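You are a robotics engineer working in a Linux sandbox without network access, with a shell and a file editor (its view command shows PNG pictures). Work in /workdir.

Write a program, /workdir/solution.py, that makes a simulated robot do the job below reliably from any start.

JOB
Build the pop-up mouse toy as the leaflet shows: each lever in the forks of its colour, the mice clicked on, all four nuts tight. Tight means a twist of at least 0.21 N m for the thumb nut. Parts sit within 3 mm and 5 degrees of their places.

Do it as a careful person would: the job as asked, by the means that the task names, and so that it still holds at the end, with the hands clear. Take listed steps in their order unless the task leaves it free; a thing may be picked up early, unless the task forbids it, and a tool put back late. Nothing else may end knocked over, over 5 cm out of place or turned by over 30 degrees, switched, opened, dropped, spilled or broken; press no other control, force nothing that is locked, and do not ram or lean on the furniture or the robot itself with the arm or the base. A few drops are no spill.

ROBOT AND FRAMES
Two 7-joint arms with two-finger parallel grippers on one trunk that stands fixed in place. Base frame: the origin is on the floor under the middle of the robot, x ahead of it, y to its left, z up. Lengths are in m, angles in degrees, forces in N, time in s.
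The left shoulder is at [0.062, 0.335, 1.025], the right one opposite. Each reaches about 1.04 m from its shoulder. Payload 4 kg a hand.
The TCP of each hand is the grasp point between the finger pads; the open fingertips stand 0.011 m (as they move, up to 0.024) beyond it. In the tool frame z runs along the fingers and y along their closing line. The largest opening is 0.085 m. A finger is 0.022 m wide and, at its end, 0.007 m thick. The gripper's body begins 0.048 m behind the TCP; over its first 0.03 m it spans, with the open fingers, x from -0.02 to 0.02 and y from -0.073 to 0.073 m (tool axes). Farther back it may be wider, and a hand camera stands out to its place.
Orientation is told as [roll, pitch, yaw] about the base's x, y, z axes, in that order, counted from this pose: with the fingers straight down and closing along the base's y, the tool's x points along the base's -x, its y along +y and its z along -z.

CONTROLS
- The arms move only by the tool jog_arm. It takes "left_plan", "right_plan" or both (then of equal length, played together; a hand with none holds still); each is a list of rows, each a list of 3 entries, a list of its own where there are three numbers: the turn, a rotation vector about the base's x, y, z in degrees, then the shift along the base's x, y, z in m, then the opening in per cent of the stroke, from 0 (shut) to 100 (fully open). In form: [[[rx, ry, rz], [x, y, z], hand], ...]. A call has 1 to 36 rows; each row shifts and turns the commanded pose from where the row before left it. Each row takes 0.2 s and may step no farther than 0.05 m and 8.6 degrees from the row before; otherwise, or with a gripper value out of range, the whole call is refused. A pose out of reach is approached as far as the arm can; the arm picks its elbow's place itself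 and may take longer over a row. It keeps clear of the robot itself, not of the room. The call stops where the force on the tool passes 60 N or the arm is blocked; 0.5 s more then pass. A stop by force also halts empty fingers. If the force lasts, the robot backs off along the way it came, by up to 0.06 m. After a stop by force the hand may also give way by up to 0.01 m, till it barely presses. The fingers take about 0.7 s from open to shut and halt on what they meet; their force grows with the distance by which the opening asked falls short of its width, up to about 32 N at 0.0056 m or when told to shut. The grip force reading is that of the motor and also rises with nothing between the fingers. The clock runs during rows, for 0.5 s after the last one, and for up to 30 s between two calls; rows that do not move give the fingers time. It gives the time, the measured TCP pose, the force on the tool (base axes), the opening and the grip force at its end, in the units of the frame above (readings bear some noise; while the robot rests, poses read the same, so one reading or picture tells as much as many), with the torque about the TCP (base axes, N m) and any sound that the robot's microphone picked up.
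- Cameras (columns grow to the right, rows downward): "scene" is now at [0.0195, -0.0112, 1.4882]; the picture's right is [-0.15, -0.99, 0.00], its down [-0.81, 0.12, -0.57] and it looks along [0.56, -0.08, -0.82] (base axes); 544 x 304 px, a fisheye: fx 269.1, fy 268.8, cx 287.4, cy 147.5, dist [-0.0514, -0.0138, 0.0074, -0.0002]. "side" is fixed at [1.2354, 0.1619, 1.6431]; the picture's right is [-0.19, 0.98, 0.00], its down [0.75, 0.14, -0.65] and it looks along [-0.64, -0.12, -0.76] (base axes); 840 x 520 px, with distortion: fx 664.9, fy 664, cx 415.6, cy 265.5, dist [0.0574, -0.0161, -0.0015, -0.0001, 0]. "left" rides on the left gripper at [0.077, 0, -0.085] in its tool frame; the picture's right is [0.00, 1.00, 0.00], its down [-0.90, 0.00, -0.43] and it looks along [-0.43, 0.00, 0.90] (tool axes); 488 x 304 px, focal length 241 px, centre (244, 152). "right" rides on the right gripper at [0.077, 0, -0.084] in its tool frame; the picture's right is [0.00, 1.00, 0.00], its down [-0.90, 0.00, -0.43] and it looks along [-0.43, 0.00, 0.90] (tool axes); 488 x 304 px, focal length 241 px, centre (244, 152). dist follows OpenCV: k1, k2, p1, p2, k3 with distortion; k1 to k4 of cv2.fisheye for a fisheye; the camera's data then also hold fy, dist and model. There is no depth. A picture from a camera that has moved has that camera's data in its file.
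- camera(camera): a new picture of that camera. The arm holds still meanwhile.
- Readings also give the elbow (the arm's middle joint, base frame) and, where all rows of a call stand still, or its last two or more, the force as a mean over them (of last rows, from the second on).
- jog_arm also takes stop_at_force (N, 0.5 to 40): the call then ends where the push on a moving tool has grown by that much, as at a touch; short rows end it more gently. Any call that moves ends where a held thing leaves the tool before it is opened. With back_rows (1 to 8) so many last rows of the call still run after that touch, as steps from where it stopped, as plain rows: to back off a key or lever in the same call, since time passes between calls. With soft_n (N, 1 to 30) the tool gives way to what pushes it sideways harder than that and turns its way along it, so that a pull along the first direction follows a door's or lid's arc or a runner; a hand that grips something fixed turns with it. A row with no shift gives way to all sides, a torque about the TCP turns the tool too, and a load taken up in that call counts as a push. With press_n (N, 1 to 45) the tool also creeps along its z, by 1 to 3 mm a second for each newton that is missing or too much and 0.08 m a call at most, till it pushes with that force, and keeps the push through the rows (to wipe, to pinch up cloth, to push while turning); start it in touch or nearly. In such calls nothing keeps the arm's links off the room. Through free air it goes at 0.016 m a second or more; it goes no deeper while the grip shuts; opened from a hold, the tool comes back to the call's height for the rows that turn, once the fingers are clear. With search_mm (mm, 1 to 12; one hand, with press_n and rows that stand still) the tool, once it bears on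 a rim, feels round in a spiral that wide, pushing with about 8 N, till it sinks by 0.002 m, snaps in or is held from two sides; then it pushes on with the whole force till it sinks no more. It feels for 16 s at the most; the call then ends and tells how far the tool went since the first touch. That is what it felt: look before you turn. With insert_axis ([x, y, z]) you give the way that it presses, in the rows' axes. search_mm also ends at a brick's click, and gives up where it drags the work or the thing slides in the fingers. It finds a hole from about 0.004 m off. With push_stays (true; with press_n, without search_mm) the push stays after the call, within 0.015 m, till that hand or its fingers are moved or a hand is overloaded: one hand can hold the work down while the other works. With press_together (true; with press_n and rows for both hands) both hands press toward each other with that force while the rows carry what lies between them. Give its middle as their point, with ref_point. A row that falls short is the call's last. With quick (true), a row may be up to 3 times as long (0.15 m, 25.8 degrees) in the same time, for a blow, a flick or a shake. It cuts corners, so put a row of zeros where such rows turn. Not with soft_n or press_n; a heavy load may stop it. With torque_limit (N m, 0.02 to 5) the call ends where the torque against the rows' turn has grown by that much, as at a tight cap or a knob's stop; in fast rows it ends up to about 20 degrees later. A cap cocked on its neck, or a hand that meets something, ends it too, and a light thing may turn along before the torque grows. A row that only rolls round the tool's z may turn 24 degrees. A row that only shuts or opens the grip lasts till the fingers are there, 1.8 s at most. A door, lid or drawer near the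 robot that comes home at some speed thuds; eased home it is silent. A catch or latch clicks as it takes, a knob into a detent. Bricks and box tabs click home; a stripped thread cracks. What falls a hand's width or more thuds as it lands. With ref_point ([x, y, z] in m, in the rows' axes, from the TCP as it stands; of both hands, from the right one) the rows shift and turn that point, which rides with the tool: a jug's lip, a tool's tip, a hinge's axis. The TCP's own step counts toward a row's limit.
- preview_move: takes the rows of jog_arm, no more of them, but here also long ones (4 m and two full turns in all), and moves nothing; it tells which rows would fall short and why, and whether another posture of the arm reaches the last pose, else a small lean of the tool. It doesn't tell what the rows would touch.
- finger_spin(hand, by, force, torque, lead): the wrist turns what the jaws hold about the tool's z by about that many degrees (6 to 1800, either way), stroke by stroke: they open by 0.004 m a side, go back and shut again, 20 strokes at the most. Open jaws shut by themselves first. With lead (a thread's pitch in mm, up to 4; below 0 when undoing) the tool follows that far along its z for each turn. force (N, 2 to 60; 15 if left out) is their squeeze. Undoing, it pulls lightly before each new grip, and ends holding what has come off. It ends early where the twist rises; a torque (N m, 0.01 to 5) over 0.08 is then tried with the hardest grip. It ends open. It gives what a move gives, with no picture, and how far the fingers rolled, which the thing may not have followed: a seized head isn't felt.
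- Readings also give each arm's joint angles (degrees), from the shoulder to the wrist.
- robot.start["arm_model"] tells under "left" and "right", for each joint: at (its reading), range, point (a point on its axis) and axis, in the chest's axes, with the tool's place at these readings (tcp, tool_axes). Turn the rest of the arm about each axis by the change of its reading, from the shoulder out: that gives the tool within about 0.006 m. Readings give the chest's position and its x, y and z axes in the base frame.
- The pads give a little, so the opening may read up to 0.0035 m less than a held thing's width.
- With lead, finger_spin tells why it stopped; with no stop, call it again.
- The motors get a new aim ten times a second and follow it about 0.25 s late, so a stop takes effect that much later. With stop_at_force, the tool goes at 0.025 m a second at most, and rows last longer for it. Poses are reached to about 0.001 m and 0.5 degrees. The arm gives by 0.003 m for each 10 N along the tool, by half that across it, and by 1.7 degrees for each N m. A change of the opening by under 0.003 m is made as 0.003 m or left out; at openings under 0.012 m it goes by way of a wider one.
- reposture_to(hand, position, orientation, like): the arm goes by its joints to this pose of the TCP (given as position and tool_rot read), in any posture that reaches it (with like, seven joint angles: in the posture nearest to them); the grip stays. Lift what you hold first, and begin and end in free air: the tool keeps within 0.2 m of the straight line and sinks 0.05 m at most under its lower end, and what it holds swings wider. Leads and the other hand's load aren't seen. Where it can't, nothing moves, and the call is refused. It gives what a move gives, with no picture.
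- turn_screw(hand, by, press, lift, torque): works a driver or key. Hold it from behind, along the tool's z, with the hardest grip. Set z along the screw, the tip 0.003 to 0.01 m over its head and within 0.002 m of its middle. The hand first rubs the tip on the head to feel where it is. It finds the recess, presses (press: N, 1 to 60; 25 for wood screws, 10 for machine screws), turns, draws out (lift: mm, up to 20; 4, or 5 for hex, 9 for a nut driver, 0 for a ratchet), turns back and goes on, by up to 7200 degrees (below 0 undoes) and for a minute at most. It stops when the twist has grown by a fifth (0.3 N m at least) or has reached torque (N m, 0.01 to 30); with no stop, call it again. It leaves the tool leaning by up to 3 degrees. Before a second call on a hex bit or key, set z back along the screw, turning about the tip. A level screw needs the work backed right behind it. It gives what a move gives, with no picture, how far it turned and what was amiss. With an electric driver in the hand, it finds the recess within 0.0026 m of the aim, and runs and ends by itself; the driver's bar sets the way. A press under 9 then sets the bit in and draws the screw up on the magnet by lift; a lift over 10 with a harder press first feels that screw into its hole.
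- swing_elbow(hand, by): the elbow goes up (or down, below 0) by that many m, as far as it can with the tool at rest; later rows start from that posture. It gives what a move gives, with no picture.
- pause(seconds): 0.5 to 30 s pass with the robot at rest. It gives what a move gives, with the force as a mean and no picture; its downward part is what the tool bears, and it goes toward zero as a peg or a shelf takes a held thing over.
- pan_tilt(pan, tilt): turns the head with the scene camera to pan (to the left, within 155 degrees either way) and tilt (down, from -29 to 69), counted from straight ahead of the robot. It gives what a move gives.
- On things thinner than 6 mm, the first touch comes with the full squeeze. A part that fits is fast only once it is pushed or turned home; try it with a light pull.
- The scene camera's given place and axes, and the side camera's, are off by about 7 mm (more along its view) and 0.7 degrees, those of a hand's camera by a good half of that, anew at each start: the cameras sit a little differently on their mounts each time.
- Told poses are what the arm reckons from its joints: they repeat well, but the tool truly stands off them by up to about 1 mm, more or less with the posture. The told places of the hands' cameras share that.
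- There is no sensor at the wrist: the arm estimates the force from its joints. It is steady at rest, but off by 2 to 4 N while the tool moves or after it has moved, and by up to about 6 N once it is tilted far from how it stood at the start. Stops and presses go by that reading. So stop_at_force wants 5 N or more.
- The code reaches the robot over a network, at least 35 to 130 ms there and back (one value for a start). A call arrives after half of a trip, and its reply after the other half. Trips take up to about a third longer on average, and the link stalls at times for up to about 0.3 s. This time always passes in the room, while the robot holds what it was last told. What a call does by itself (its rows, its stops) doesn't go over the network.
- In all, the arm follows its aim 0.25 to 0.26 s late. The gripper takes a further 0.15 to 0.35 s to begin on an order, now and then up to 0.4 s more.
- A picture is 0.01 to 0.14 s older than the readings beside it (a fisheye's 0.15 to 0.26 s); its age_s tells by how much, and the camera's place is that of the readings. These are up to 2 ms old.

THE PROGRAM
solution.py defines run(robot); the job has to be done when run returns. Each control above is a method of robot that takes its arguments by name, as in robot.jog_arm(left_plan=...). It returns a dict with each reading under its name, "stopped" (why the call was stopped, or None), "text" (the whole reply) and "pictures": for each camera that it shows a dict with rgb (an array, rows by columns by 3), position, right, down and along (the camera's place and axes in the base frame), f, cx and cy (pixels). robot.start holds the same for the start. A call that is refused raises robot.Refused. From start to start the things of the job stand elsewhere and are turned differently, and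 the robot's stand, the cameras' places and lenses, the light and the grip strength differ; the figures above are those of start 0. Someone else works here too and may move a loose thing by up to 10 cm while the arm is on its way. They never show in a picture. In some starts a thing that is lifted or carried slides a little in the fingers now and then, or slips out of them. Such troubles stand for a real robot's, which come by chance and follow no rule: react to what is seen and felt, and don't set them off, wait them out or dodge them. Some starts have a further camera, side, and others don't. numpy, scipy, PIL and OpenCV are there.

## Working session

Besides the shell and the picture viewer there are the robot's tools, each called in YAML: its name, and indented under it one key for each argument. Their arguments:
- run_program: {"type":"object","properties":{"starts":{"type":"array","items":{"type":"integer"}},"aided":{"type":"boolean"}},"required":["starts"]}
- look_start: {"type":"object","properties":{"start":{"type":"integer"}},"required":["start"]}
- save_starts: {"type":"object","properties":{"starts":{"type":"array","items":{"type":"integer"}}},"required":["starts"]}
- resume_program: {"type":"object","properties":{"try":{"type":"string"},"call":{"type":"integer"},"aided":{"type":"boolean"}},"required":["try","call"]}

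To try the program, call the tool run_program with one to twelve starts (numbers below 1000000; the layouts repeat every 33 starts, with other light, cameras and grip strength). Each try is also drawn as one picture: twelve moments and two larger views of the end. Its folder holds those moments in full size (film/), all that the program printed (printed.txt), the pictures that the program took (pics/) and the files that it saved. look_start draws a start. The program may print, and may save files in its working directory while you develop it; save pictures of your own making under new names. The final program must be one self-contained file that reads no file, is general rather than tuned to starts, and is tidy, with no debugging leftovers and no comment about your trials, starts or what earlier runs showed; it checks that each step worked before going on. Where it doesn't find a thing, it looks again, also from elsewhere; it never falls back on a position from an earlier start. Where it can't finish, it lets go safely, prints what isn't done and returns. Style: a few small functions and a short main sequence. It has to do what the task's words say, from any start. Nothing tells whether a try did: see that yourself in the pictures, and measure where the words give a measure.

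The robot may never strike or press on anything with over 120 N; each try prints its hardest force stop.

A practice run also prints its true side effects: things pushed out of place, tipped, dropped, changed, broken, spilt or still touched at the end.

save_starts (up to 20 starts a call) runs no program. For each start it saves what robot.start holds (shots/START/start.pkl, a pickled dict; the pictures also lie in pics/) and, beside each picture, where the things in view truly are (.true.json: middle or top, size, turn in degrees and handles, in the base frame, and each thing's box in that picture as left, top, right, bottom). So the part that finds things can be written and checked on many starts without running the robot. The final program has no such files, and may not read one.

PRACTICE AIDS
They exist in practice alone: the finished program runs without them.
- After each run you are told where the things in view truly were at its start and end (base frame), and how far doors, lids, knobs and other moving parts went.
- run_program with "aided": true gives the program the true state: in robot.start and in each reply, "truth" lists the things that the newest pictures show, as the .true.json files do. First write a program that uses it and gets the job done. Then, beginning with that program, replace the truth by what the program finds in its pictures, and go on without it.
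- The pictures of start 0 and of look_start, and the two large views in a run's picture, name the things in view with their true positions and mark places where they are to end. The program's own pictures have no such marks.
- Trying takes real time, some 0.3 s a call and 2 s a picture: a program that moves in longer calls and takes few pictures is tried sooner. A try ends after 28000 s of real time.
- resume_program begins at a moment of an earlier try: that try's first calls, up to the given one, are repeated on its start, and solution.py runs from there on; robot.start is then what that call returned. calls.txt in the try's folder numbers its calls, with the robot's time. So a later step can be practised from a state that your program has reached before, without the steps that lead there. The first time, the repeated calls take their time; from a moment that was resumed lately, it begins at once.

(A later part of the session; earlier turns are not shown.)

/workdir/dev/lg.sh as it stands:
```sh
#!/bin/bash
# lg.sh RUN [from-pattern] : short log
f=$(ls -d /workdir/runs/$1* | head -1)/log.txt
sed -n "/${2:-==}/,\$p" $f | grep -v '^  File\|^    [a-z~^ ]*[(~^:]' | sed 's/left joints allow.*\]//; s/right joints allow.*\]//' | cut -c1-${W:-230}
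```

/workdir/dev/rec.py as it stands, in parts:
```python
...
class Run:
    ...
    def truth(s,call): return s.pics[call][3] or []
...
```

run_program:
  starts: [101,104,100]
  aided: true

```text
start 101: the program ran to its end; ended at 1096 s after 531 calls; force stops 0; side effects: none; picture: runs/011_start101/film.png
truly, at the start (base frame, m): toy base middle [0.57, 0.102, 0.795], turned -93.0 degrees; red paddle lever middle [0.604, 0.383, 0.78], turned -90.0 degrees; green paddle lever middle [0.531, 0.522, 0.777], turned 76.0 degrees; blue paddle lever middle [0.604, 0.319, 0.78], turned -90.0 degrees; white paddle lever middle [0.604, 0.447, 0.78], turned -90.0 degrees; wooden spacer middle [0.474, -0.288, 0.783], turned 46.0 degrees; wooden spacer middle [0.54, -0.163, 0.783], turned -90.0 degrees; wooden spacer middle [0.54, -0.227, 0.783], turned -90.0 degrees; wooden spacer middle [0.551, -0.123, 0.783], turned 66.0 degrees; cheese board middle [0.635, -0.195, 0.775], turned -90.0 degrees; mouse head middle [0.63, 0.615, 0.76], turned 92.0 degrees; mouse head middle [0.47, 0.447, 0.768], turned -90.0 degrees; mouse head middle [0.418, 0.17, 0.76], turned -142.0 degrees; mouse head middle [0.386, 0.487, 0.761], turned 21.0 degrees; thumb nut middle [0.741, -0.069, 0.757], turned -65.0 degrees; thumb nut middle [0.429, -0.208, 0.763], turned 52.0 degrees
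truly, at the end (base frame, m): toy base middle [0.572, 0.098, 0.795], turned -92.0 degrees; red paddle lever middle [0.541, 0.17, 0.795], turned -90.0 degrees; green paddle lever middle [0.54, 0.122, 0.795], turned -92.0 degrees; blue paddle lever middle [0.537, 0.076, 0.795], turned -92.0 degrees; white paddle lever middle [0.535, 0.031, 0.795], turned -93.0 degrees; wooden spacer middle [0.55, -0.004, 0.792], turned 99.0 degrees; wooden spacer middle [0.618, -0.007, 0.792], turned -25.0 degrees; wooden spacer middle [0.559, 0.202, 0.792], turned -58.0 degrees; wooden spacer middle [0.627, 0.2, 0.792], turned -38.0 degrees; cheese board middle [0.589, 0.097, 0.824], turned -92.0 degrees; mouse head middle [0.591, 0.029, 0.815], turned -94.0 degrees; mouse head middle [0.596, 0.12, 0.815], turned -92.0 degrees; mouse head middle [0.597, 0.17, 0.814], turned -94.0 degrees; mouse head middle [0.593, 0.074, 0.815], turned -89.0 degrees; thumb nut middle [0.741, -0.069, 0.757], turned -65.0 degrees; thumb nut middle [0.428, -0.208, 0.763], turned 52.0 degrees
Starting over from the last good step: the nut is not where it was.
Starting over from the last good step: the base or a tray is not to be seen.
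Starting over from the last good step: the base or a tray is not to be seen.
Starting over from the last good step: the base or a tray is not to be seen.
Starting over from the last good step: the base or a tray is not to be seen.
Starting over from the last good step: the base or a tray is not to be seen.
Not fitted: rear left nut, rear right nut, front left nut, front right nut

start 104: the program ran to its end; ended at 1160 s after 556 calls; force stops 0; side effects: none; picture: runs/011_start104/film.png
truly, at the start (base frame, m): toy base middle [0.631, -0.044, 0.795], turned -90.0 degrees; red paddle lever middle [0.654, 0.233, 0.78], turned -90.0 degrees; green paddle lever middle [0.577, 0.42, 0.775], turned -9.0 degrees; blue paddle lever middle [0.654, 0.169, 0.78], turned -90.0 degrees; white paddle lever middle [0.654, 0.297, 0.78], turned -90.0 degrees; wooden spacer middle [0.766, -0.16, 0.778], turned 124.0 degrees; wooden spacer middle [0.59, -0.313, 0.783], turned -90.0 degrees; wooden spacer middle [0.59, -0.377, 0.783], turned -90.0 degrees; wooden spacer middle [0.586, -0.532, 0.778], turned 136.0 degrees; cheese board middle [0.685, -0.345, 0.775], turned -90.0 degrees; mouse head middle [0.767, 0.454, 0.76], turned -158.0 degrees; mouse head middle [0.52, 0.297, 0.768], turned -90.0 degrees; mouse head middle [0.436, 0.316, 0.76], turned -144.0 degrees; mouse head middle [0.773, 0.084, 0.761], turned 68.0 degrees; thumb nut middle [0.548, -0.311, 0.762], turned 61.0 degrees; thumb nut middle [0.764, -0.086, 0.757], turned 170.0 degrees
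truly, at the end (base frame, m): toy base middle [0.634, -0.041, 0.795], turned -91.0 degrees; red paddle lever middle [0.601, 0.028, 0.795], turned -92.0 degrees; green paddle lever middle [0.601, -0.017, 0.795], turned -91.0 degrees; blue paddle lever middle [0.6, -0.062, 0.795], turned -92.0 degrees; white paddle lever middle [0.598, -0.108, 0.795], turned -91.0 degrees; wooden spacer middle [0.686, 0.062, 0.792], turned 163.0 degrees; wooden spacer middle [0.683, -0.146, 0.792], turned -69.0 degrees; wooden spacer middle [0.618, 0.064, 0.792], turned -39.0 degrees; wooden spacer middle [0.614, -0.144, 0.792], turned 157.0 degrees; cheese board middle [0.65, -0.041, 0.824], turned -91.0 degrees; mouse head middle [0.655, -0.11, 0.817], turned -82.0 degrees; mouse head middle [0.657, -0.019, 0.814], turned -96.0 degrees; mouse head middle [0.656, -0.064, 0.815], turned -87.0 degrees; mouse head middle [0.657, 0.026, 0.815], turned -91.0 degrees; thumb nut middle [0.547, -0.311, 0.762], turned 61.0 degrees; thumb nut middle [0.652, 0.072, 0.771], turned 109.0 degrees
Starting over from the last good step: the rear left nut is not to be seen in its place.
Starting over from the last good step: the base or a tray is not to be seen.
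Starting over from the last good step: the base or a tray is not to be seen.
Starting over from the last good step: the base or a tray is not to be seen.
Starting over from the last good step: the base or a tray is not to be seen.
Starting over from the last good step: the base or a tray is not to be seen.
Not fitted: rear left nut, rear right nut, front left nut, front right nut

start 100: the program ran to its end; ended at 840 s after 341 calls; force stops 0; side effects: none; picture: runs/011_start100/film.png
truly, at the start (base frame, m): toy base middle [0.759, 0.074, 0.795], turned -99.0 degrees; red paddle lever middle [0.754, 0.333, 0.78], turned -90.0 degrees; green paddle lever middle [0.738, 0.522, 0.773], turned 118.0 degrees; blue paddle lever middle [0.754, 0.269, 0.78], turned -90.0 degrees; white paddle lever middle [0.754, 0.397, 0.78], turned -90.0 degrees; wooden spacer middle [0.546, -0.065, 0.759], turned 23.0 degrees; wooden spacer middle [0.69, -0.213, 0.783], turned -90.0 degrees; wooden spacer middle [0.69, -0.277, 0.783], turned -90.0 degrees; wooden spacer middle [0.542, -0.189, 0.778], turned 16.0 degrees; cheese board middle [0.785, -0.245, 0.775], turned -90.0 degrees; mouse head middle [0.617, 0.475, 0.765], turned -146.0 degrees; mouse head middle [0.62, 0.397, 0.768], turned -90.0 degrees; mouse head middle [0.546, 0.321, 0.76], turned -120.0 degrees; mouse head middle [0.587, 0.196, 0.761], turned 106.0 degrees; thumb nut middle [0.565, 0.047, 0.757], turned -77.0 degrees; thumb nut middle [0.615, -0.027, 0.757], turned -178.0 degrees
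truly, at the end (base frame, m): toy base middle [0.759, 0.074, 0.795], turned -99.0 degrees; red paddle lever middle [0.754, 0.333, 0.78], turned -90.0 degrees; green paddle lever middle [0.738, 0.522, 0.773], turned 118.0 degrees; blue paddle lever middle [0.754, 0.269, 0.78], turned -90.0 degrees; white paddle lever middle [0.754, 0.397, 0.78], turned -90.0 degrees; wooden spacer middle [0.574, -0.081, 0.778], turned 155.0 degrees; wooden spacer middle [0.69, -0.213, 0.783], turned -90.0 degrees; wooden spacer middle [0.69, -0.277, 0.783], turned -90.0 degrees; wooden spacer middle [0.542, -0.189, 0.778], turned 16.0 degrees; cheese board middle [0.785, -0.245, 0.775], turned -90.0 degrees; mouse head middle [0.617, 0.475, 0.765], turned -146.0 degrees; mouse head middle [0.62, 0.397, 0.768], turned -90.0 degrees; mouse head middle [0.546, 0.321, 0.76], turned -120.0 degrees; mouse head middle [0.592, 0.19, 0.76], turned 155.0 degrees; thumb nut middle [0.565, 0.047, 0.757], turned -77.0 degrees; thumb nut middle [0.615, 0.285, 0.762], turned 149.0 degrees
Starting over from the last good step: the spacer is not where it was.
Starting over from the last good step: the spacer is not where it was.
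Starting over from the last good step: the fingers missed the mouse.
Starting over from the last good step: no steady view of the mouse.
Starting over from the last good step: no steady view of the mouse.
Starting over from the last good step: no steady view of the mouse.
Not fitted: red lever, green lever, blue lever, white lever, mouse on the red lever, mouse on the green lever, mouse on the blue lever, mouse on the white lever, rear left spacer, rear right spacer, front left spacer, front right spacer, cheese board, rear left nut, rear right nut, front left nut, front right nut
```

```bash
cd /workdir && ls -la --time-style=full-iso runs/011_start101/log.txt runs/011_start104/log.txt runs/011_start100/log.txt | cut -c30-; W=200 dev/lg.sh 011_start101 "== mouse on the red" | grep -v '^- \|settle\|^plan' | awk '/== mouse on the green/{exit} {print}' | tail -22
```

```text
9 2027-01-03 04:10:35.742084848 +0000 runs/011_start100/log.txt
2 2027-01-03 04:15:56.214070456 +0000 runs/011_start101/log.txt
1 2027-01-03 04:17:03.022067456 +0000 runs/011_start104/log.txt
  #129 t284 jog_ar r 4  p[609.0 368.4 819.1] r[0.1 39.9 -119.5] F[1.5 0.0 1.0] M[0.07 0.20 0.06] g35.9 q[39 75 -39 38 43 35 -5]  
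  #130 t291 jog_ar r 28  p[400.4 -559.7 999.9] r[0.0 -0.2 155.0] F[-0.2 0.3 1.2] M[0.02 -0.09 -0.04] g35.9 q[-63 21 -40 94 15 70 -5]  
  #131 t293 jog_ar l 11  p[616.3 379.7 831.7] r[0.0 0.0 -164.6] F[-0.3 1.2 2.1] M[-0.11 0.08 -0.01] g85.3 q[-21 50 -30 78 26 59 -29]  
see_part mouse [614.3 371.2 755.1 -0.0 -0.0 -7.0] d[-1.7 -8.8 0.0][-0.0 -0.0 -67.0] err[0.3 0.2 0.7] yaw-0.0 tilt 0.0/0
  #133 t296 jog_ar l 4  p[614.2 371.3 832.0] r[0.0 0.0 -172.2] F[-0.5 0.7 -1.5] M[0.09 0.05 -0.03] g35.6 q[-21 50 -32 79 28 59 -24]  
  #134 t297 jog_ar l 2  p[614.1 371.1 806.4] r[0.0 0.0 -172.2] F[-0.7 -0.2 -0.5] M[0.15 -0.04 0.02] g35.6 q[-20 52 -30 80 28 56 -24]  
  #135 t299 jog_ar l 8 {'stop_at_force': 7} p[614.0 371.0 780.9] r[0.0 -0.1 -171.7] F[-0.5 1.0 1.6] M[0.03 -0.11 0.11] g35.6 q[-20 54 -29 81 29 53 -25]  
  #136 t301 jog_ar l 3  p[614.2 371.0 782.0] r[0.0 0.0 -171.7] F[-0.2 -0.3 1.7] M[0.21 -0.10 0.01] g21.3 q[-20 53 -29 81 29 53 -25]  
  #137 t303 jog_ar l 10  p[594.8 169.8 886.0] r[-0.1 -0.1 -167.7] F[-0.4 1.5 -0.6] M[0.02 0.11 0.08] g21.3 q[0 46 -31 75 24 66 -46]  
see_held [594.6 169.4 858.5 -0.3 0.4 -2.6] d[-0.1 -0.4 -1.0][-0.4 0.3 0.1] score 0.54 err[0.7 0.5 0.2] yaw0.4 tilt 0.6/0
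see_base [570.0 101.2 749.4 -0.4 0.3 -2.8] d[1.0 -0.8 0.4][-0.4 -0.1 0.1] err[0.3 -0.5 -0.6] yaw0.2 tilt 0.5/0
  #139 t305 jog_ar l 4  p[596.4 169.5 848.1] r[0.0 0.3 -167.7] F[-1.7 1.7 -1.2] M[-0.15 -0.28 0.04] g21.3 q[1 48 -30 78 25 61 -47]  
see_held [595.8 169.2 820.7 -0.5 -0.1 -2.7] d[-0.6 0.1 0.1][-0.2 -0.1 -0.1] score 0.52 err[-0.2 0.4 -0.7] yaw0.3 tilt 0.5/0
see_base [569.6 101.6 749.6 -0.4 0.3 -2.8] d[-0.4 0.4 0.2][0.0 0.0 -0.0] err[-0.1 -0.1 -0.4] yaw0.2 tilt 0.5/0
  #141 t307 jog_ar l 2  p[595.7 170.8 841.2] r[0.0 0.3 -167.7] F[0.2 -0.7 -0.4] M[0.23 -0.01 -0.05] g21.3 q[1 48 -29 78 25 60 -47]  
  #142 t310 jog_ar l 8 {'stop_at_force': 8} p[595.9 170.5 832.3] r[0.0 0.3 -167.7] F[-1.2 -0.1 0.4] M[0.23 -0.11 0.02] g21.3 q[1 49 -29 78 26 59 -47] STOP stopped in row 8 (left hand): the force on th
  #143 t314 jog_ar l 20 {'press_n': 40, 'insert_axis': [0, 0, -1]} p[598.8 170.1 802.2] r[0.2 1.0 -167.7] F[-10.3 5.1 38.8] M[0.17 0.27 0.20] g20.8 q[2 51 -27 80 26 54 -48]   | heard: snap
  #144 t316 jog_ar l 3  p[599.0 170.2 802.3] r[0.2 1.0 -167.8] F[-1.4 0.0 0.6] M[0.09 -0.21 0.06] g36.5 q[2 51 -27 80 26 54 -48]  
  #145 t318 jog_ar l 4  p[595.2 170.1 811.4] r[0.0 0.3 -167.7] F[-0.4 0.1 -0.7] M[-0.05 0.03 -0.29] g36.5 q[2 50 -27 80 25 56 -47]  
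  #146 t319 jog_ar l 4  p[595.6 169.8 836.4] r[0.0 0.2 -167.5] F[-0.5 -0.2 0.5] M[0.17 -0.12 -0.19] g85.3 q[2 48 -28 78 24 59 -46]  
see_base [569.7 101.6 749.8 -0.4 0.3 -2.9] d[0.0 0.0 0.2][0.0 -0.0 -0.1] err[-0.1 -0.1 -0.2] yaw0.1 tilt 0.4/0
see_seated mouse on the red lever [0.1 -0.7 1.4 0.2 -0.5 -5.7] misfit [0.6 1.1 5.9] err[-0.7 0.0 -0.7] yaw0.4 tilt 0.3/0
```

```bash
cd /workdir && for r in 101 104; do grep -h 'see_seated\|^!! [sgtpl]\|^==' runs/011_start$r/log.txt | grep -v '^== [a-z ]*(state' | cut -c1-170 | head -24; done
```

```text
== survey
== make_room (state at call 44, t69)
see_seated red lever [0.2 -0.3 -0.0 -0.1 -0.2 0.2] misfit [0.4 -0.0 0.3] err[-0.4 0.2 -1.9] yaw0.5 tilt 0.4/0
see_seated green lever [0.3 -0.3 -0.8 -0.2 -0.6 0.1] misfit [0.4 -0.8 0.6] err[0.1 0.6 -2.1] yaw0.3 tilt 0.7/0
see_seated blue lever [-0.7 -1.0 -0.4 0.1 -0.0 0.5] misfit [1.2 -0.4 0.5] err[-0.0 0.1 -1.9] yaw0.7 tilt 0.2/0
see_seated white lever [-0.3 -0.2 -0.3 -0.2 -0.2 -0.2] misfit [0.4 -0.3 0.4] err[-0.4 -0.5 -2.1] yaw-0.1 tilt 0.2/0
see_seated mouse on the red lever [0.1 -0.7 1.4 0.2 -0.5 -5.7] misfit [0.6 1.1 5.9] err[-0.7 0.0 -0.7] yaw0.4 tilt 0.3/0
see_seated mouse on the green lever [-0.5 -0.6 -0.1 0.0 -0.1 0.1] misfit [0.7 0.1 0.5] err[-1.3 0.0 -2.1] yaw0.2 tilt 0.3/0
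see_seated mouse on the blue lever [0.1 -0.7 1.7 -1.1 0.4 3.8] misfit [0.9 2.0 3.6] err[-0.2 -0.2 -0.5] yaw-0.4 tilt 1.0/1
see_seated mouse on the white lever [-0.1 0.2 2.4 -1.8 -0.0 -0.8] misfit [0.7 2.5 1.7] err[1.2 0.8 0.4] yaw1.3 tilt 1.8/1
see_seated rear left spacer [-0.2 0.2 -0.1 0.1 0.2 -91.7] misfit [0.3 -0.1 0.2] err[0.0 1.3 -2.5] yaw-145.7 tilt 0.3/0
see_seated rear right spacer [0.1 0.0 1.4 0.4 0.2 75.2] misfit [0.1 1.4 0.5] err[-0.4 -0.9 -2.4] yaw7.8 tilt 0.7/0
see_seated front left spacer [0.8 -0.4 3.7 -0.2 0.7 11.6] misfit [0.9 3.7 0.7] err[0.7 0.7 0.7] yaw-22.7 tilt 0.5/0
see_seated front right spacer [-0.1 0.1 0.4 -0.1 0.4 43.5] misfit [0.2 0.4 0.4] err[-0.2 -0.3 -2.5] yaw-147.8 tilt 0.5/0
see_seated cheese board [0.6 -0.2 -6.4 0.1 0.1 -0.1] misfit [0.6 -6.4 0.2] err[-0.2 0.5 -1.7] yaw-0.4 tilt 0.3/0
!! see_part: Mishap the nut is not where it was
!! take: Mishap the nut is not where it was
== survey
!! survey: Mishap the base or a tray is not to be seen
== survey
!! survey: Mishap the base or a tray is not to be seen
== survey
!! survey: Mishap the base or a tray is not to be seen
== survey
== survey
== make_room (state at call 44, t70)
see_seated red lever [-0.1 -0.7 -0.4 0.1 -0.1 -0.0] misfit [0.7 -0.4 0.1] err[-0.8 -0.6 -0.7] yaw-0.2 tilt 0.4/0
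see_seated green lever [-0.3 -0.2 -0.7 0.2 0.1 0.4] misfit [0.3 -0.7 0.4] err[-1.1 -0.8 -1.0] yaw0.1 tilt 0.3/0
see_seated blue lever [-0.2 -0.2 -1.1 0.3 0.5 -0.0] misfit [0.3 -1.1 0.6] err[-1.2 -0.9 -1.2] yaw-0.2 tilt 0.7/0
see_seated white lever [-0.1 -0.9 -0.7 -0.1 0.2 0.3] misfit [0.9 -0.7 0.3] err[-0.6 -0.5 -1.0] yaw-0.0 tilt 0.6/0
see_seated mouse on the red lever [0.2 -2.0 0.9 0.3 0.1 -0.8] misfit [1.3 1.2 0.8] err[0.3 -0.4 0.4] yaw-0.8 tilt 0.2/0
see_seated mouse on the green lever [-0.4 -0.4 0.5 -0.0 0.2 -5.9] misfit [0.6 1.3 6.3] err[-0.3 -0.5 -0.1] yaw-1.0 tilt 0.5/0
see_seated mouse on the blue lever [0.3 0.1 1.3 -0.1 -0.0 3.9] misfit [0.6 2.9 4.0] err[-0.4 -0.3 0.9] yaw-0.1 tilt 0.2/0
see_seated mouse on the white lever [-0.7 1.0 3.3 6.0 3.3 9.5] misfit [1.7 4.2 11.3] err[-0.6 -1.2 1.4] yaw0.5 tilt 7.1/7
see_seated rear left spacer [0.0 -0.2 1.4 0.2 0.2 41.9] misfit [0.2 1.4 0.3] err[-0.4 -0.6 -0.6] yaw148.0 tilt 0.5/0
see_seated rear right spacer [0.2 -0.5 0.1 -0.3 -0.0 11.6] misfit [0.6 0.1 0.3] err[-0.4 -0.7 -2.0] yaw-10.4 tilt 0.3/0
see_seated front left spacer [0.2 0.8 2.1 -0.2 0.2 43.1] misfit [0.9 2.1 0.3] err[0.2 0.0 0.7] yaw-8.8 tilt 0.6/0
see_seated front right spacer [-0.5 -0.3 -0.8 -0.4 0.7 16.6] misfit [0.6 -0.8 0.9] err[-0.4 -0.9 -2.0] yaw128.6 tilt 0.9/0
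see_seated cheese board [-0.3 -0.0 -6.3 0.1 -0.0 0.1] misfit [0.3 -6.3 0.2] err[-0.4 -0.3 0.2] yaw0.2 tilt 0.1/0
!! see_seated: Mishap the rear left nut is not to be seen in its place
== survey
!! survey: Mishap the base or a tray is not to be seen
== survey
!! survey: Mishap the base or a tray is not to be seen
== survey
!! survey: Mishap the base or a tray is not to be seen
== survey
!! survey: Mishap the base or a tray is not to be seen
```

```bash
cd /workdir && for r in 101 104; do W=420 dev/lg.sh 011_start$r "== mouse on the red" | awk '/== rear left spacer/{exit} {print}' | grep -B2 -A1 'press_n' | sed 's/ q\[[^]]*\]//' | cut -c1-330; done
```

```text
  #141 t307 jog_ar l 2  p[595.7 170.8 841.2] r[0.0 0.3 -167.7] F[0.2 -0.7 -0.4] M[0.23 -0.01 -0.05] g21.3  
  #142 t310 jog_ar l 8 {'stop_at_force': 8} p[595.9 170.5 832.3] r[0.0 0.3 -167.7] F[-1.2 -0.1 0.4] M[0.23 -0.11 0.02] g21.3 STOP stopped in row 8 (left hand): the force on the tool changed by as much as was asked; the commanded pose now lies on the row's line, as far along as the tool got  | stopped in row 8 (left hand): the fo
  #143 t314 jog_ar l 20 {'press_n': 40, 'insert_axis': [0, 0, -1]} p[598.8 170.1 802.2] r[0.2 1.0 -167.7] F[-10.3 5.1 38.8] M[0.17 0.27 0.20] g20.8   | heard: snap
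- let_go
--
  #158 t340 jog_ar l 2  p[593.1 123.6 840.6] r[0.5 0.6 177.0] F[0.0 -1.0 -0.2] M[0.31 -0.01 0.00] g21.9  
  #159 t342 jog_ar l 8 {'stop_at_force': 8} p[594.1 123.9 833.0] r[0.5 0.6 177.0] F[0.6 -0.4 0.0] M[0.15 0.17 0.01] g21.9 STOP stopped in row 8 (left hand): the force on the tool changed by as much as was asked; the commanded pose now lies on the row's line, as far along as the tool got  | stopped in row 8 (left hand): the force
  #160 t346 jog_ar l 20 {'press_n': 40, 'insert_axis': [0, 0, -1]} p[596.4 123.1 802.0] r[0.2 1.2 177.0] F[-8.9 6.1 40.6] M[0.29 0.55 0.07] g21.6   | heard: snap
- let_go
--
  #186 t405 jog_ar r 2  p[590.0 77.7 839.6] r[0.1 0.4 -109.6] F[-0.9 0.3 0.2] M[0.05 -0.21 -0.01] g21.3  
  #187 t407 jog_ar r 8 {'stop_at_force': 8} p[590.0 77.8 833.5] r[0.1 0.4 -109.6] F[1.0 -1.0 1.3] M[0.05 0.01 -0.02] g21.3 STOP stopped in row 8 (right hand): the force on the tool changed by as much as was asked; the commanded pose now lies on the row's line, as far along as the tool got  | stopped in row 8 (right hand): the fo
  #188 t412 jog_ar r 20 {'press_n': 40, 'insert_axis': [0, 0, -1]} p[591.5 80.2 812.1] r[0.2 1.3 -109.7] F[-7.5 -5.7 39.8] M[-0.22 0.52 0.00] g21.3   | heard: snap
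- let_go
--
  #226 t507 jog_ar l 2  p[588.3 32.8 840.5] r[0.0 0.1 -138.2] F[-0.5 0.4 1.2] M[0.03 0.01 0.09] g21.9  
  #227 t509 jog_ar l 8 {'stop_at_force': 8} p[589.5 32.5 832.0] r[0.0 0.1 -138.2] F[-0.2 0.9 1.0] M[-0.06 0.01 0.21] g21.9 STOP stopped in row 8 (left hand): the force on the tool changed by as much as was asked; the commanded pose now lies on the row's line, as far along as the tool got  | stopped in row 8 (left hand): the forc
  #228 t513 jog_ar l 20 {'press_n': 40, 'insert_axis': [0, 0, -1]} p[590.3 32.0 812.6] r[2.2 0.3 -138.2] F[-16.3 11.1 39.7] M[-0.48 -0.31 -0.01] g21.6   | heard: snap
- let_go
  #151 t317 jog_ar r 2  p[650.7 27.1 840.3] r[-0.3 -10.6 -45.5] F[-1.2 -1.5 -0.1] M[0.10 -0.26 0.00] g22.1  
  #152 t319 jog_ar r 8 {'stop_at_force': 8} p[651.1 26.9 833.3] r[-0.3 -10.6 -45.5] F[0.4 0.8 2.0] M[-0.19 -0.02 0.01] g22.1 STOP stopped in row 8 (right hand): the force on the tool changed by as much as was asked; the commanded pose now lies on the row's line, as far along as the tool got  | stopped in row 8 (right hand): the 
  #153 t324 jog_ar r 20 {'press_n': 40, 'insert_axis': [0, 0, -1]} p[652.1 27.0 814.9] r[0.9 -11.2 -46.1] F[-13.7 -8.9 40.2] M[-0.31 -0.05 -0.06] g21.5   | heard: snap
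- let_go
--
  #169 t356 jog_ar l 2  p[652.7 -19.9 841.3] r[-0.6 9.4 -166.0] F[-0.7 -1.2 -0.1] M[0.23 0.07 0.00] g21.1  
  #170 t358 jog_ar l 8 {'stop_at_force': 8} p[652.9 -20.2 834.5] r[-0.5 9.6 -166.0] F[0.4 0.5 0.8] M[0.04 0.14 0.01] g21.1 STOP stopped in row 8 (left hand): the force on the tool changed by as much as was asked; the commanded pose now lies on the row's line, as far along as the tool got  | stopped in row 8 (left hand): the forc
  #171 t362 jog_ar l 20 {'press_n': 40, 'insert_axis': [0, 0, -1]} p[656.8 -20.5 804.7] r[0.7 10.6 -165.8] F[-10.7 8.8 39.3] M[-0.06 0.26 0.02] g21.1   | heard: snap
- let_go
--
  #197 t420 jog_ar r 2  p[655.6 -65.1 838.8] r[-0.7 -1.5 -152.0] F[0.3 0.7 -0.5] M[-0.19 -0.03 -0.14] g21.5  
  #198 t422 jog_ar r 8 {'stop_at_force': 8} p[655.7 -65.2 832.2] r[-0.7 -1.5 -152.0] F[0.0 -1.4 0.6] M[0.05 -0.08 -0.19] g21.5 STOP stopped in row 7 (right hand): the force on the tool changed by as much as was asked; the commanded pose now lies on the row's line, as far along as the tool got  | stopped in row 7 (right hand): th
  #199 t427 jog_ar r 20 {'press_n': 40, 'insert_axis': [0, 0, -1]} p[658.8 -62.2 812.7] r[-0.6 -0.4 -152.1] F[-10.9 -4.8 39.6] M[0.04 -0.07 -0.11] g21.1   | heard: snap
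- let_go
--
  #227 t486 jog_ar l 2  p[651.9 -107.4 840.1] r[0.2 9.9 119.1] F[0.9 -1.0 0.7] M[0.29 0.32 0.03] g21.5  
  #228 t488 jog_ar l 8 {'stop_at_force': 8} p[652.9 -108.5 835.5] r[0.2 10.0 119.1] F[1.1 -1.4 1.2] M[0.38 0.28 0.01] g21.5 STOP stopped in row 8 (left hand): the force on the tool changed by as much as was asked; the commanded pose now lies on the row's line, as far along as the tool got  | stopped in row 8 (left hand): the for
  #229 t493 jog_ar l 20 {'press_n': 40, 'insert_axis': [0, 0, -1]} p[654.9 -112.3 815.3] r[-0.2 11.6 119.1] F[-11.1 6.4 40.0] M[0.14 0.49 0.10] g21.1  
- let_go
```

```bash
cd /workdir && W=520 dev/lg.sh 011_start104 "== rear left nut" | awk '/== survey/{exit} {print}' | sed 's/ q\[[^]]*\]//' | tail -32
```

```text
    settle nut 0.74 0.4s
see_part nut [519.9 235.5 762.6 -0.0 0.0 29.2] d[-0.1 -0.5 0.0][-0.0 0.0 -0.8] err[-0.1 -0.5 0.6] yaw89.2 tilt 0.0/0
plan 2.3s nut left w27 pick [519.9 235.5 782.4 180.0 0.0 6.7] lean 0 put [685.6 62.2 853.6 179.9 -0.0 -23.4] lean 0 final True
- grip
  #318 t677 jog_ar l 4  p[519.7 235.8 832.0] r[-0.1 -0.1 -173.1] F[0.8 -0.2 2.9] M[0.05 0.29 0.07] g40.9  
  #319 t678 jog_ar l 2  p[519.5 235.3 807.4] r[-0.1 -0.1 -173.1] F[-0.3 -2.1 0.1] M[0.35 0.05 0.08] g40.9  
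  #320 t680 jog_ar l 8 {'stop_at_force': 7} p[520.1 235.6 782.8] r[-0.1 -0.1 -173.6] F[0.2 0.0 1.0] M[0.10 0.19 -0.09] g40.9  
  #321 t682 jog_ar l 3  p[520.0 235.7 782.9] r[-0.1 -0.1 -173.6] F[0.2 0.2 1.3] M[0.09 0.19 -0.08] g28.7  
- line_up
  #322 t685 jog_ar l 11  p[686.0 62.0 887.8] r[0.2 -0.2 156.6] F[1.3 -1.7 2.3] M[0.31 0.30 0.00] g28.7  
see_held [686.5 61.8 867.8 -0.7 -1.3 -0.7] d[0.6 -0.2 -0.2][-0.7 -1.5 0.1] score 0.67 err[0.5 -1.2 0.8] yaw89.3 tilt 1.5/0
    settle base 0.80 0.8s
see_base [632.6 -41.7 748.7 -0.3 0.1 -1.0] d[-1.3 -0.5 -1.8][-0.2 0.0 -0.0] err[-1.3 -0.4 -1.3] yaw0.0 tilt 0.3/0
  #324 t688 jog_ar l 4  p[684.6 62.6 869.8] r[0.5 -1.5 156.2] F[-0.6 -1.6 0.8] M[0.28 -0.05 -0.08] g28.7  
  #325 t689 jog_ar l 12 {'stop_at_force': 6} p[684.5 62.4 868.0] r[0.5 -1.6 156.1] F[-0.4 -1.5 1.5] M[0.32 0.02 -0.03] g28.7 STOP stopped in row 5 (left hand): the force on the tool changed by as much as was asked; the commanded pose now lies on the row's line, as far along as the tool got  | stopped in row 5 (left hand): the force on the tool changed by as much as was asked; the commanded pose now lies on the row's line, as far along as the tool got
  #326 t712 finger l  {'by': 1800, 'lead': 1.25, 'torque': 0.3} p[685.2 62.8 865.0] r[0.2 -1.7 166.1] F[-0.4 -1.5 1.0] M[0.17 0.03 -0.07] g0.0 STOP the grip shut on nothing fingers rolled: 170.0 | strokes: 2 | stopped: the grip shut on nothing
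- let_go
  #327 t713 jog_ar l 3  p[685.2 62.7 865.0] r[0.2 -1.7 166.1] F[-0.4 -1.5 1.0] M[0.17 0.03 -0.08] g40.9  
  #328 t715 jog_ar l 4  p[684.8 63.2 900.2] r[0.2 -1.7 166.1] F[0.2 -0.8 1.1] M[0.14 0.06 -0.03] g40.9  
  #329 t717 jog_ar l 4  p[685.4 63.0 915.0] r[0.2 -1.6 166.2] F[0.7 -2.1 1.5] M[0.45 0.14 -0.01] g85.1  
    settle base 0.81 0.7s
see_base [632.9 -41.9 749.8 -0.2 0.2 -1.0] d[0.3 -0.3 1.1][0.1 0.1 0.0] err[-0.9 -0.7 -0.2] yaw0.0 tilt 0.3/0
    settle nut 0.35 0.8s
!! see_seated: Mishap the rear left nut is not to be seen in its place
!! build: Mishap the rear left nut is not to be seen in its place
- clear_hands
  #331 t720 jog_ar l 3  p[685.4 63.0 915.1] r[0.2 -1.6 166.2] F[0.7 -2.2 1.5] M[0.44 0.15 -0.02] g85.1  
  #332 t720 jog_ar l 1  p[685.4 63.0 915.1] r[0.2 -1.6 166.2] F[0.7 -2.2 1.5] M[0.45 0.14 -0.01] g85.1  
  #333 t724 repost l   p[400.1 560.7 999.9] r[0.1 0.1 -155.0] F[2.0 -1.6 0.7] M[0.21 0.40 -0.06] g85.1  
  #334 t726 jog_ar r 3  p[400.3 -560.1 999.8] r[0.0 0.2 154.9] F[0.3 0.4 -1.3] M[-0.15 0.01 -0.05] g40.9  
  #335 t726 jog_ar r 1  p[400.3 -560.1 999.8] r[0.0 0.2 154.9] F[0.4 0.4 -1.3] M[-0.15 0.02 -0.05] g40.9  
  #336 t729 repost r   p[400.5 -559.8 1000.2] r[0.0 -0.1 154.9] F[-1.9 0.3 -1.5] M[-0.10 -0.26 -0.09] g40.9  
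```

```bash
cd /workdir && W=420 dev/lg.sh 011_start101 "== mouse on the red" | awk '/== rear left spacer/{exit} {print}' | grep -A4 'press_n' | grep '  #' | sed 's/ q\[[^]]*\]//' | cut -c1-170; sed -n '141,147p' runs/011_start101/calls.txt; grep -h -A3 "grip$" runs/011_start10*/log.txt >/dev/null; cd dev; python - <<'EOF'
from rec import *
r=Run('011_start104'); print(r.truth(323)[:2])
EOF
grep -h -A7 'plan .* nut' ../runs/011_start10*/log.txt | grep -A5 '^- grip' | grep -o ' g[0-9.]* ' | tr -d '\n'
```

```text
  #143 t314 jog_ar l 20 {'press_n': 40, 'insert_axis': [0, 0, -1]} p[598.8 170.1 802.2] r[0.2 1.0 -167.7] F[-10.3 5.1 38.8] M[0.17 0.27 0.20] g20.8   | heard: snap
  #144 t316 jog_ar l 3  p[599.0 170.2 802.3] r[0.2 1.0 -167.8] F[-1.4 0.0 0.6] M[0.09 -0.21 0.06] g36.5  
  #145 t318 jog_ar l 4  p[595.2 170.1 811.4] r[0.0 0.3 -167.7] F[-0.4 0.1 -0.7] M[-0.05 0.03 -0.29] g36.5  
  #146 t319 jog_ar l 4  p[595.6 169.8 836.4] r[0.0 0.2 -167.5] F[-0.5 -0.2 0.5] M[0.17 -0.12 -0.19] g85.3  
  #160 t346 jog_ar l 20 {'press_n': 40, 'insert_axis': [0, 0, -1]} p[596.4 123.1 802.0] r[0.2 1.2 177.0] F[-8.9 6.1 40.6] M[0.29 0.55 0.07] g21.6   | heard: snap
  #161 t349 jog_ar l 3  p[596.5 123.1 802.1] r[0.2 1.3 176.9] F[-0.4 0.1 0.4] M[-0.07 0.02 0.04] g34.3  
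  #162 t350 jog_ar l 4  p[593.4 124.0 811.2] r[0.5 0.5 177.4] F[0.5 1.2 -1.1] M[-0.18 0.17 -0.23] g34.3  
  #163 t352 jog_ar l 4  p[593.2 123.8 856.5] r[0.6 0.7 177.4] F[1.1 -0.3 -2.0] M[0.30 0.24 -0.11] g84.8  
  #188 t412 jog_ar r 20 {'press_n': 40, 'insert_axis': [0, 0, -1]} p[591.5 80.2 812.1] r[0.2 1.3 -109.7] F[-7.5 -5.7 39.8] M[-0.22 0.52 0.00] g21.3   | heard: snap
  #189 t414 jog_ar r 3  p[591.7 79.8 812.2] r[-0.1 1.2 -109.8] F[1.5 -0.2 0.6] M[-0.06 0.14 0.01] g36.5  
  #190 t416 jog_ar r 4  p[589.9 77.3 816.7] r[0.0 0.5 -109.8] F[2.0 0.6 0.9] M[-0.08 0.29 0.04] g36.5  
  #191 t418 jog_ar r 4  p[590.1 77.5 831.8] r[0.1 0.6 -109.8] F[-0.6 -1.0 -0.3] M[0.01 -0.32 -0.10] g85.3  
  #228 t513 jog_ar l 20 {'press_n': 40, 'insert_axis': [0, 0, -1]} p[590.3 32.0 812.6] r[2.2 0.3 -138.2] F[-16.3 11.1 39.7] M[-0.48 -0.31 -0.01] g21.6   | heard: snap
  #229 t516 jog_ar l 3  p[589.8 34.2 812.2] r[2.0 0.2 -138.2] F[-2.6 1.9 -0.8] M[0.14 -0.24 0.12] g32.1  
  #230 t517 jog_ar l 4  p[588.9 32.6 819.4] r[0.4 0.2 -138.1] F[-1.1 0.1 0.5] M[0.13 -0.16 -0.21] g32.4  
  #231 t519 jog_ar l 4  p[589.4 32.0 865.0] r[0.5 0.0 -138.1] F[0.1 0.8 0.2] M[-0.04 0.03 0.02] g85.3  
141 307.3 s jog_arm
142 309.5 s jog_arm
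143 314.0 s jog_arm
144 316.5 s jog_arm
145 317.9 s jog_arm
146 319.2 s jog_arm
147 319.3 s camera
[{'name': 'toy base', 'centre': [0.634, -0.041, 0.795], 'size': [0.24, 0.138, 0.09], 'yaw': -91.0, 'tilt': 0, 'foot_top_z': [0.75, 0.84]}, {'name': 'red paddle lever', 'centre': [0.601, 0.028, 0.795], 'size': [0.034, 0.142, 0.032], 'yaw': -92.0, 'tilt': 0, 'foot_top_z': [0.779, 0.811]}]
 g41.2  g41.2  g41.2  g28.8  g41.3  g41.3  g41.3  g28.7  g40.9  g40.9  g40.9  g28.7  g40.9  g40.9  g40.9  g28.7 
```

```bash
cd /workdir/dev && export OMP_NUM_THREADS=1 OPENBLAS_NUM_THREADS=1 && python - <<'EOF'
from rec import *
for rn in ('011_start104','011_start101'):
    r=Run(rn); seen={}
    for c in sorted(r.pics)[-60:]:
        for t in r.truth(c): seen[(t['name'],tuple(t['centre']))]=t
    for k,t in sorted(seen.items()): print(t['name'],t['centre'],t['size'],t['foot_top_z'],t['tilt'],end=' ; ')
    print()
    print([c for c in r.looks if 130<c<145 or 310<c<335])
EOF
RAW=1 Z=1.3 python rec.py /tmp/d.png 011_start104 323 330 150 226
```

```text
blue paddle lever [0.6, -0.062, 0.795] [0.034, 0.142, 0.032] [0.779, 0.811] 0 ; cheese board [0.65, -0.041, 0.824] [0.24, 0.096, 0.008] [0.82, 0.828] 0 ; green paddle lever [0.601, -0.017, 0.795] [0.034, 0.142, 0.032] [0.779, 0.811] 0 ; mouse head [0.655, -0.11, 0.817] [0.022, 0.022, 0.027] [0.802, 0.831] 6 ; mouse head [0.656, -0.064, 0.815] [0.022, 0.022, 0.027] [0.801, 0.828] 0 ; mouse head [0.657, -0.019, 0.814] [0.022, 0.022, 0.027] [0.801, 0.828] 0 ; mouse head [0.657, 0.026, 0.815] [0.022, 0.022, 0.027] [0.801, 0.828] 0 ; red paddle lever [0.601, 0.028, 0.795] [0.034, 0.142, 0.032] [0.779, 0.811] 0 ; thumb nut [0.547, -0.311, 0.762] [0.029, 0.029, 0.015] [0.755, 0.77] 0 ; thumb nut [0.652, 0.072, 0.771] [0.029, 0.029, 0.015] [0.764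, 0.779] 180 ; toy base [0.634, -0.041, 0.795] [0.24, 0.138, 0.09] [0.75, 0.84] 0 ; white paddle lever [0.598, -0.108, 0.795] [0.034, 0.142, 0.032] [0.779, 0.811] 0 ; wooden spacer [0.614, -0.144, 0.792] [0.02, 0.02, 0.056] [0.764, 0.82] 0 ; wooden spacer [0.618, 0.064, 0.792] [0.02, 0.02, 0.056] [0.764, 0.82] 0 ; wooden spacer [0.683, -0.146, 0.792] [0.02, 0.02, 0.056] [0.764, 0.82] 0 ; wooden spacer [0.686, 0.062, 0.792] [0.02, 0.02, 0.056] [0.764, 0.82] 0 ; 
[131, 142, 317, 323, 330]
blue paddle lever [0.537, 0.076, 0.795] [0.034, 0.142, 0.032] [0.779, 0.811] 0 ; cheese board [0.589, 0.097, 0.824] [0.24, 0.096, 0.008] [0.82, 0.828] 0 ; green paddle lever [0.54, 0.122, 0.795] [0.034, 0.142, 0.032] [0.779, 0.811] 0 ; mouse head [0.591, 0.029, 0.815] [0.022, 0.022, 0.027] [0.801, 0.828] 1 ; mouse head [0.593, 0.074, 0.815] [0.022, 0.022, 0.027] [0.801, 0.828] 1 ; mouse head [0.596, 0.12, 0.815] [0.022, 0.022, 0.027] [0.801, 0.828] 0 ; mouse head [0.597, 0.17, 0.814] [0.022, 0.022, 0.027] [0.801, 0.828] 0 ; red paddle lever [0.541, 0.17, 0.795] [0.034, 0.142, 0.032] [0.779, 0.811] 0 ; thumb nut [0.428, -0.208, 0.763] [0.029, 0.029, 0.015] [0.754, 0.773] 6 ; thumb nut [0.741, -0.069, 0.757] [0.029, 0.029, 0.015] [0.75, 0.765] 0 ; toy base [0.572, 0.098, 0.795] [0.24, 0.138, 0.09] [0.75, 0.84] 0 ; white paddle lever [0.535, 0.031, 0.795] [0.034, 0.142, 0.032] [0.779, 0.811] 0 ; wooden spacer [0.55, -0.004, 0.792] [0.02, 0.02, 0.056] [0.764, 0.82] 0 ; wooden spacer [0.559, 0.202, 0.792] [0.02, 0.02, 0.056] [0.764, 0.82] 0 ; wooden spacer [0.618, -0.007, 0.792] [0.02, 0.02, 0.056] [0.764, 0.82] 0 ; wooden spacer [0.627, 0.2, 0.792] [0.02, 0.02, 0.056] [0.764, 0.82] 0 ; 
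[132, 138, 140]
```

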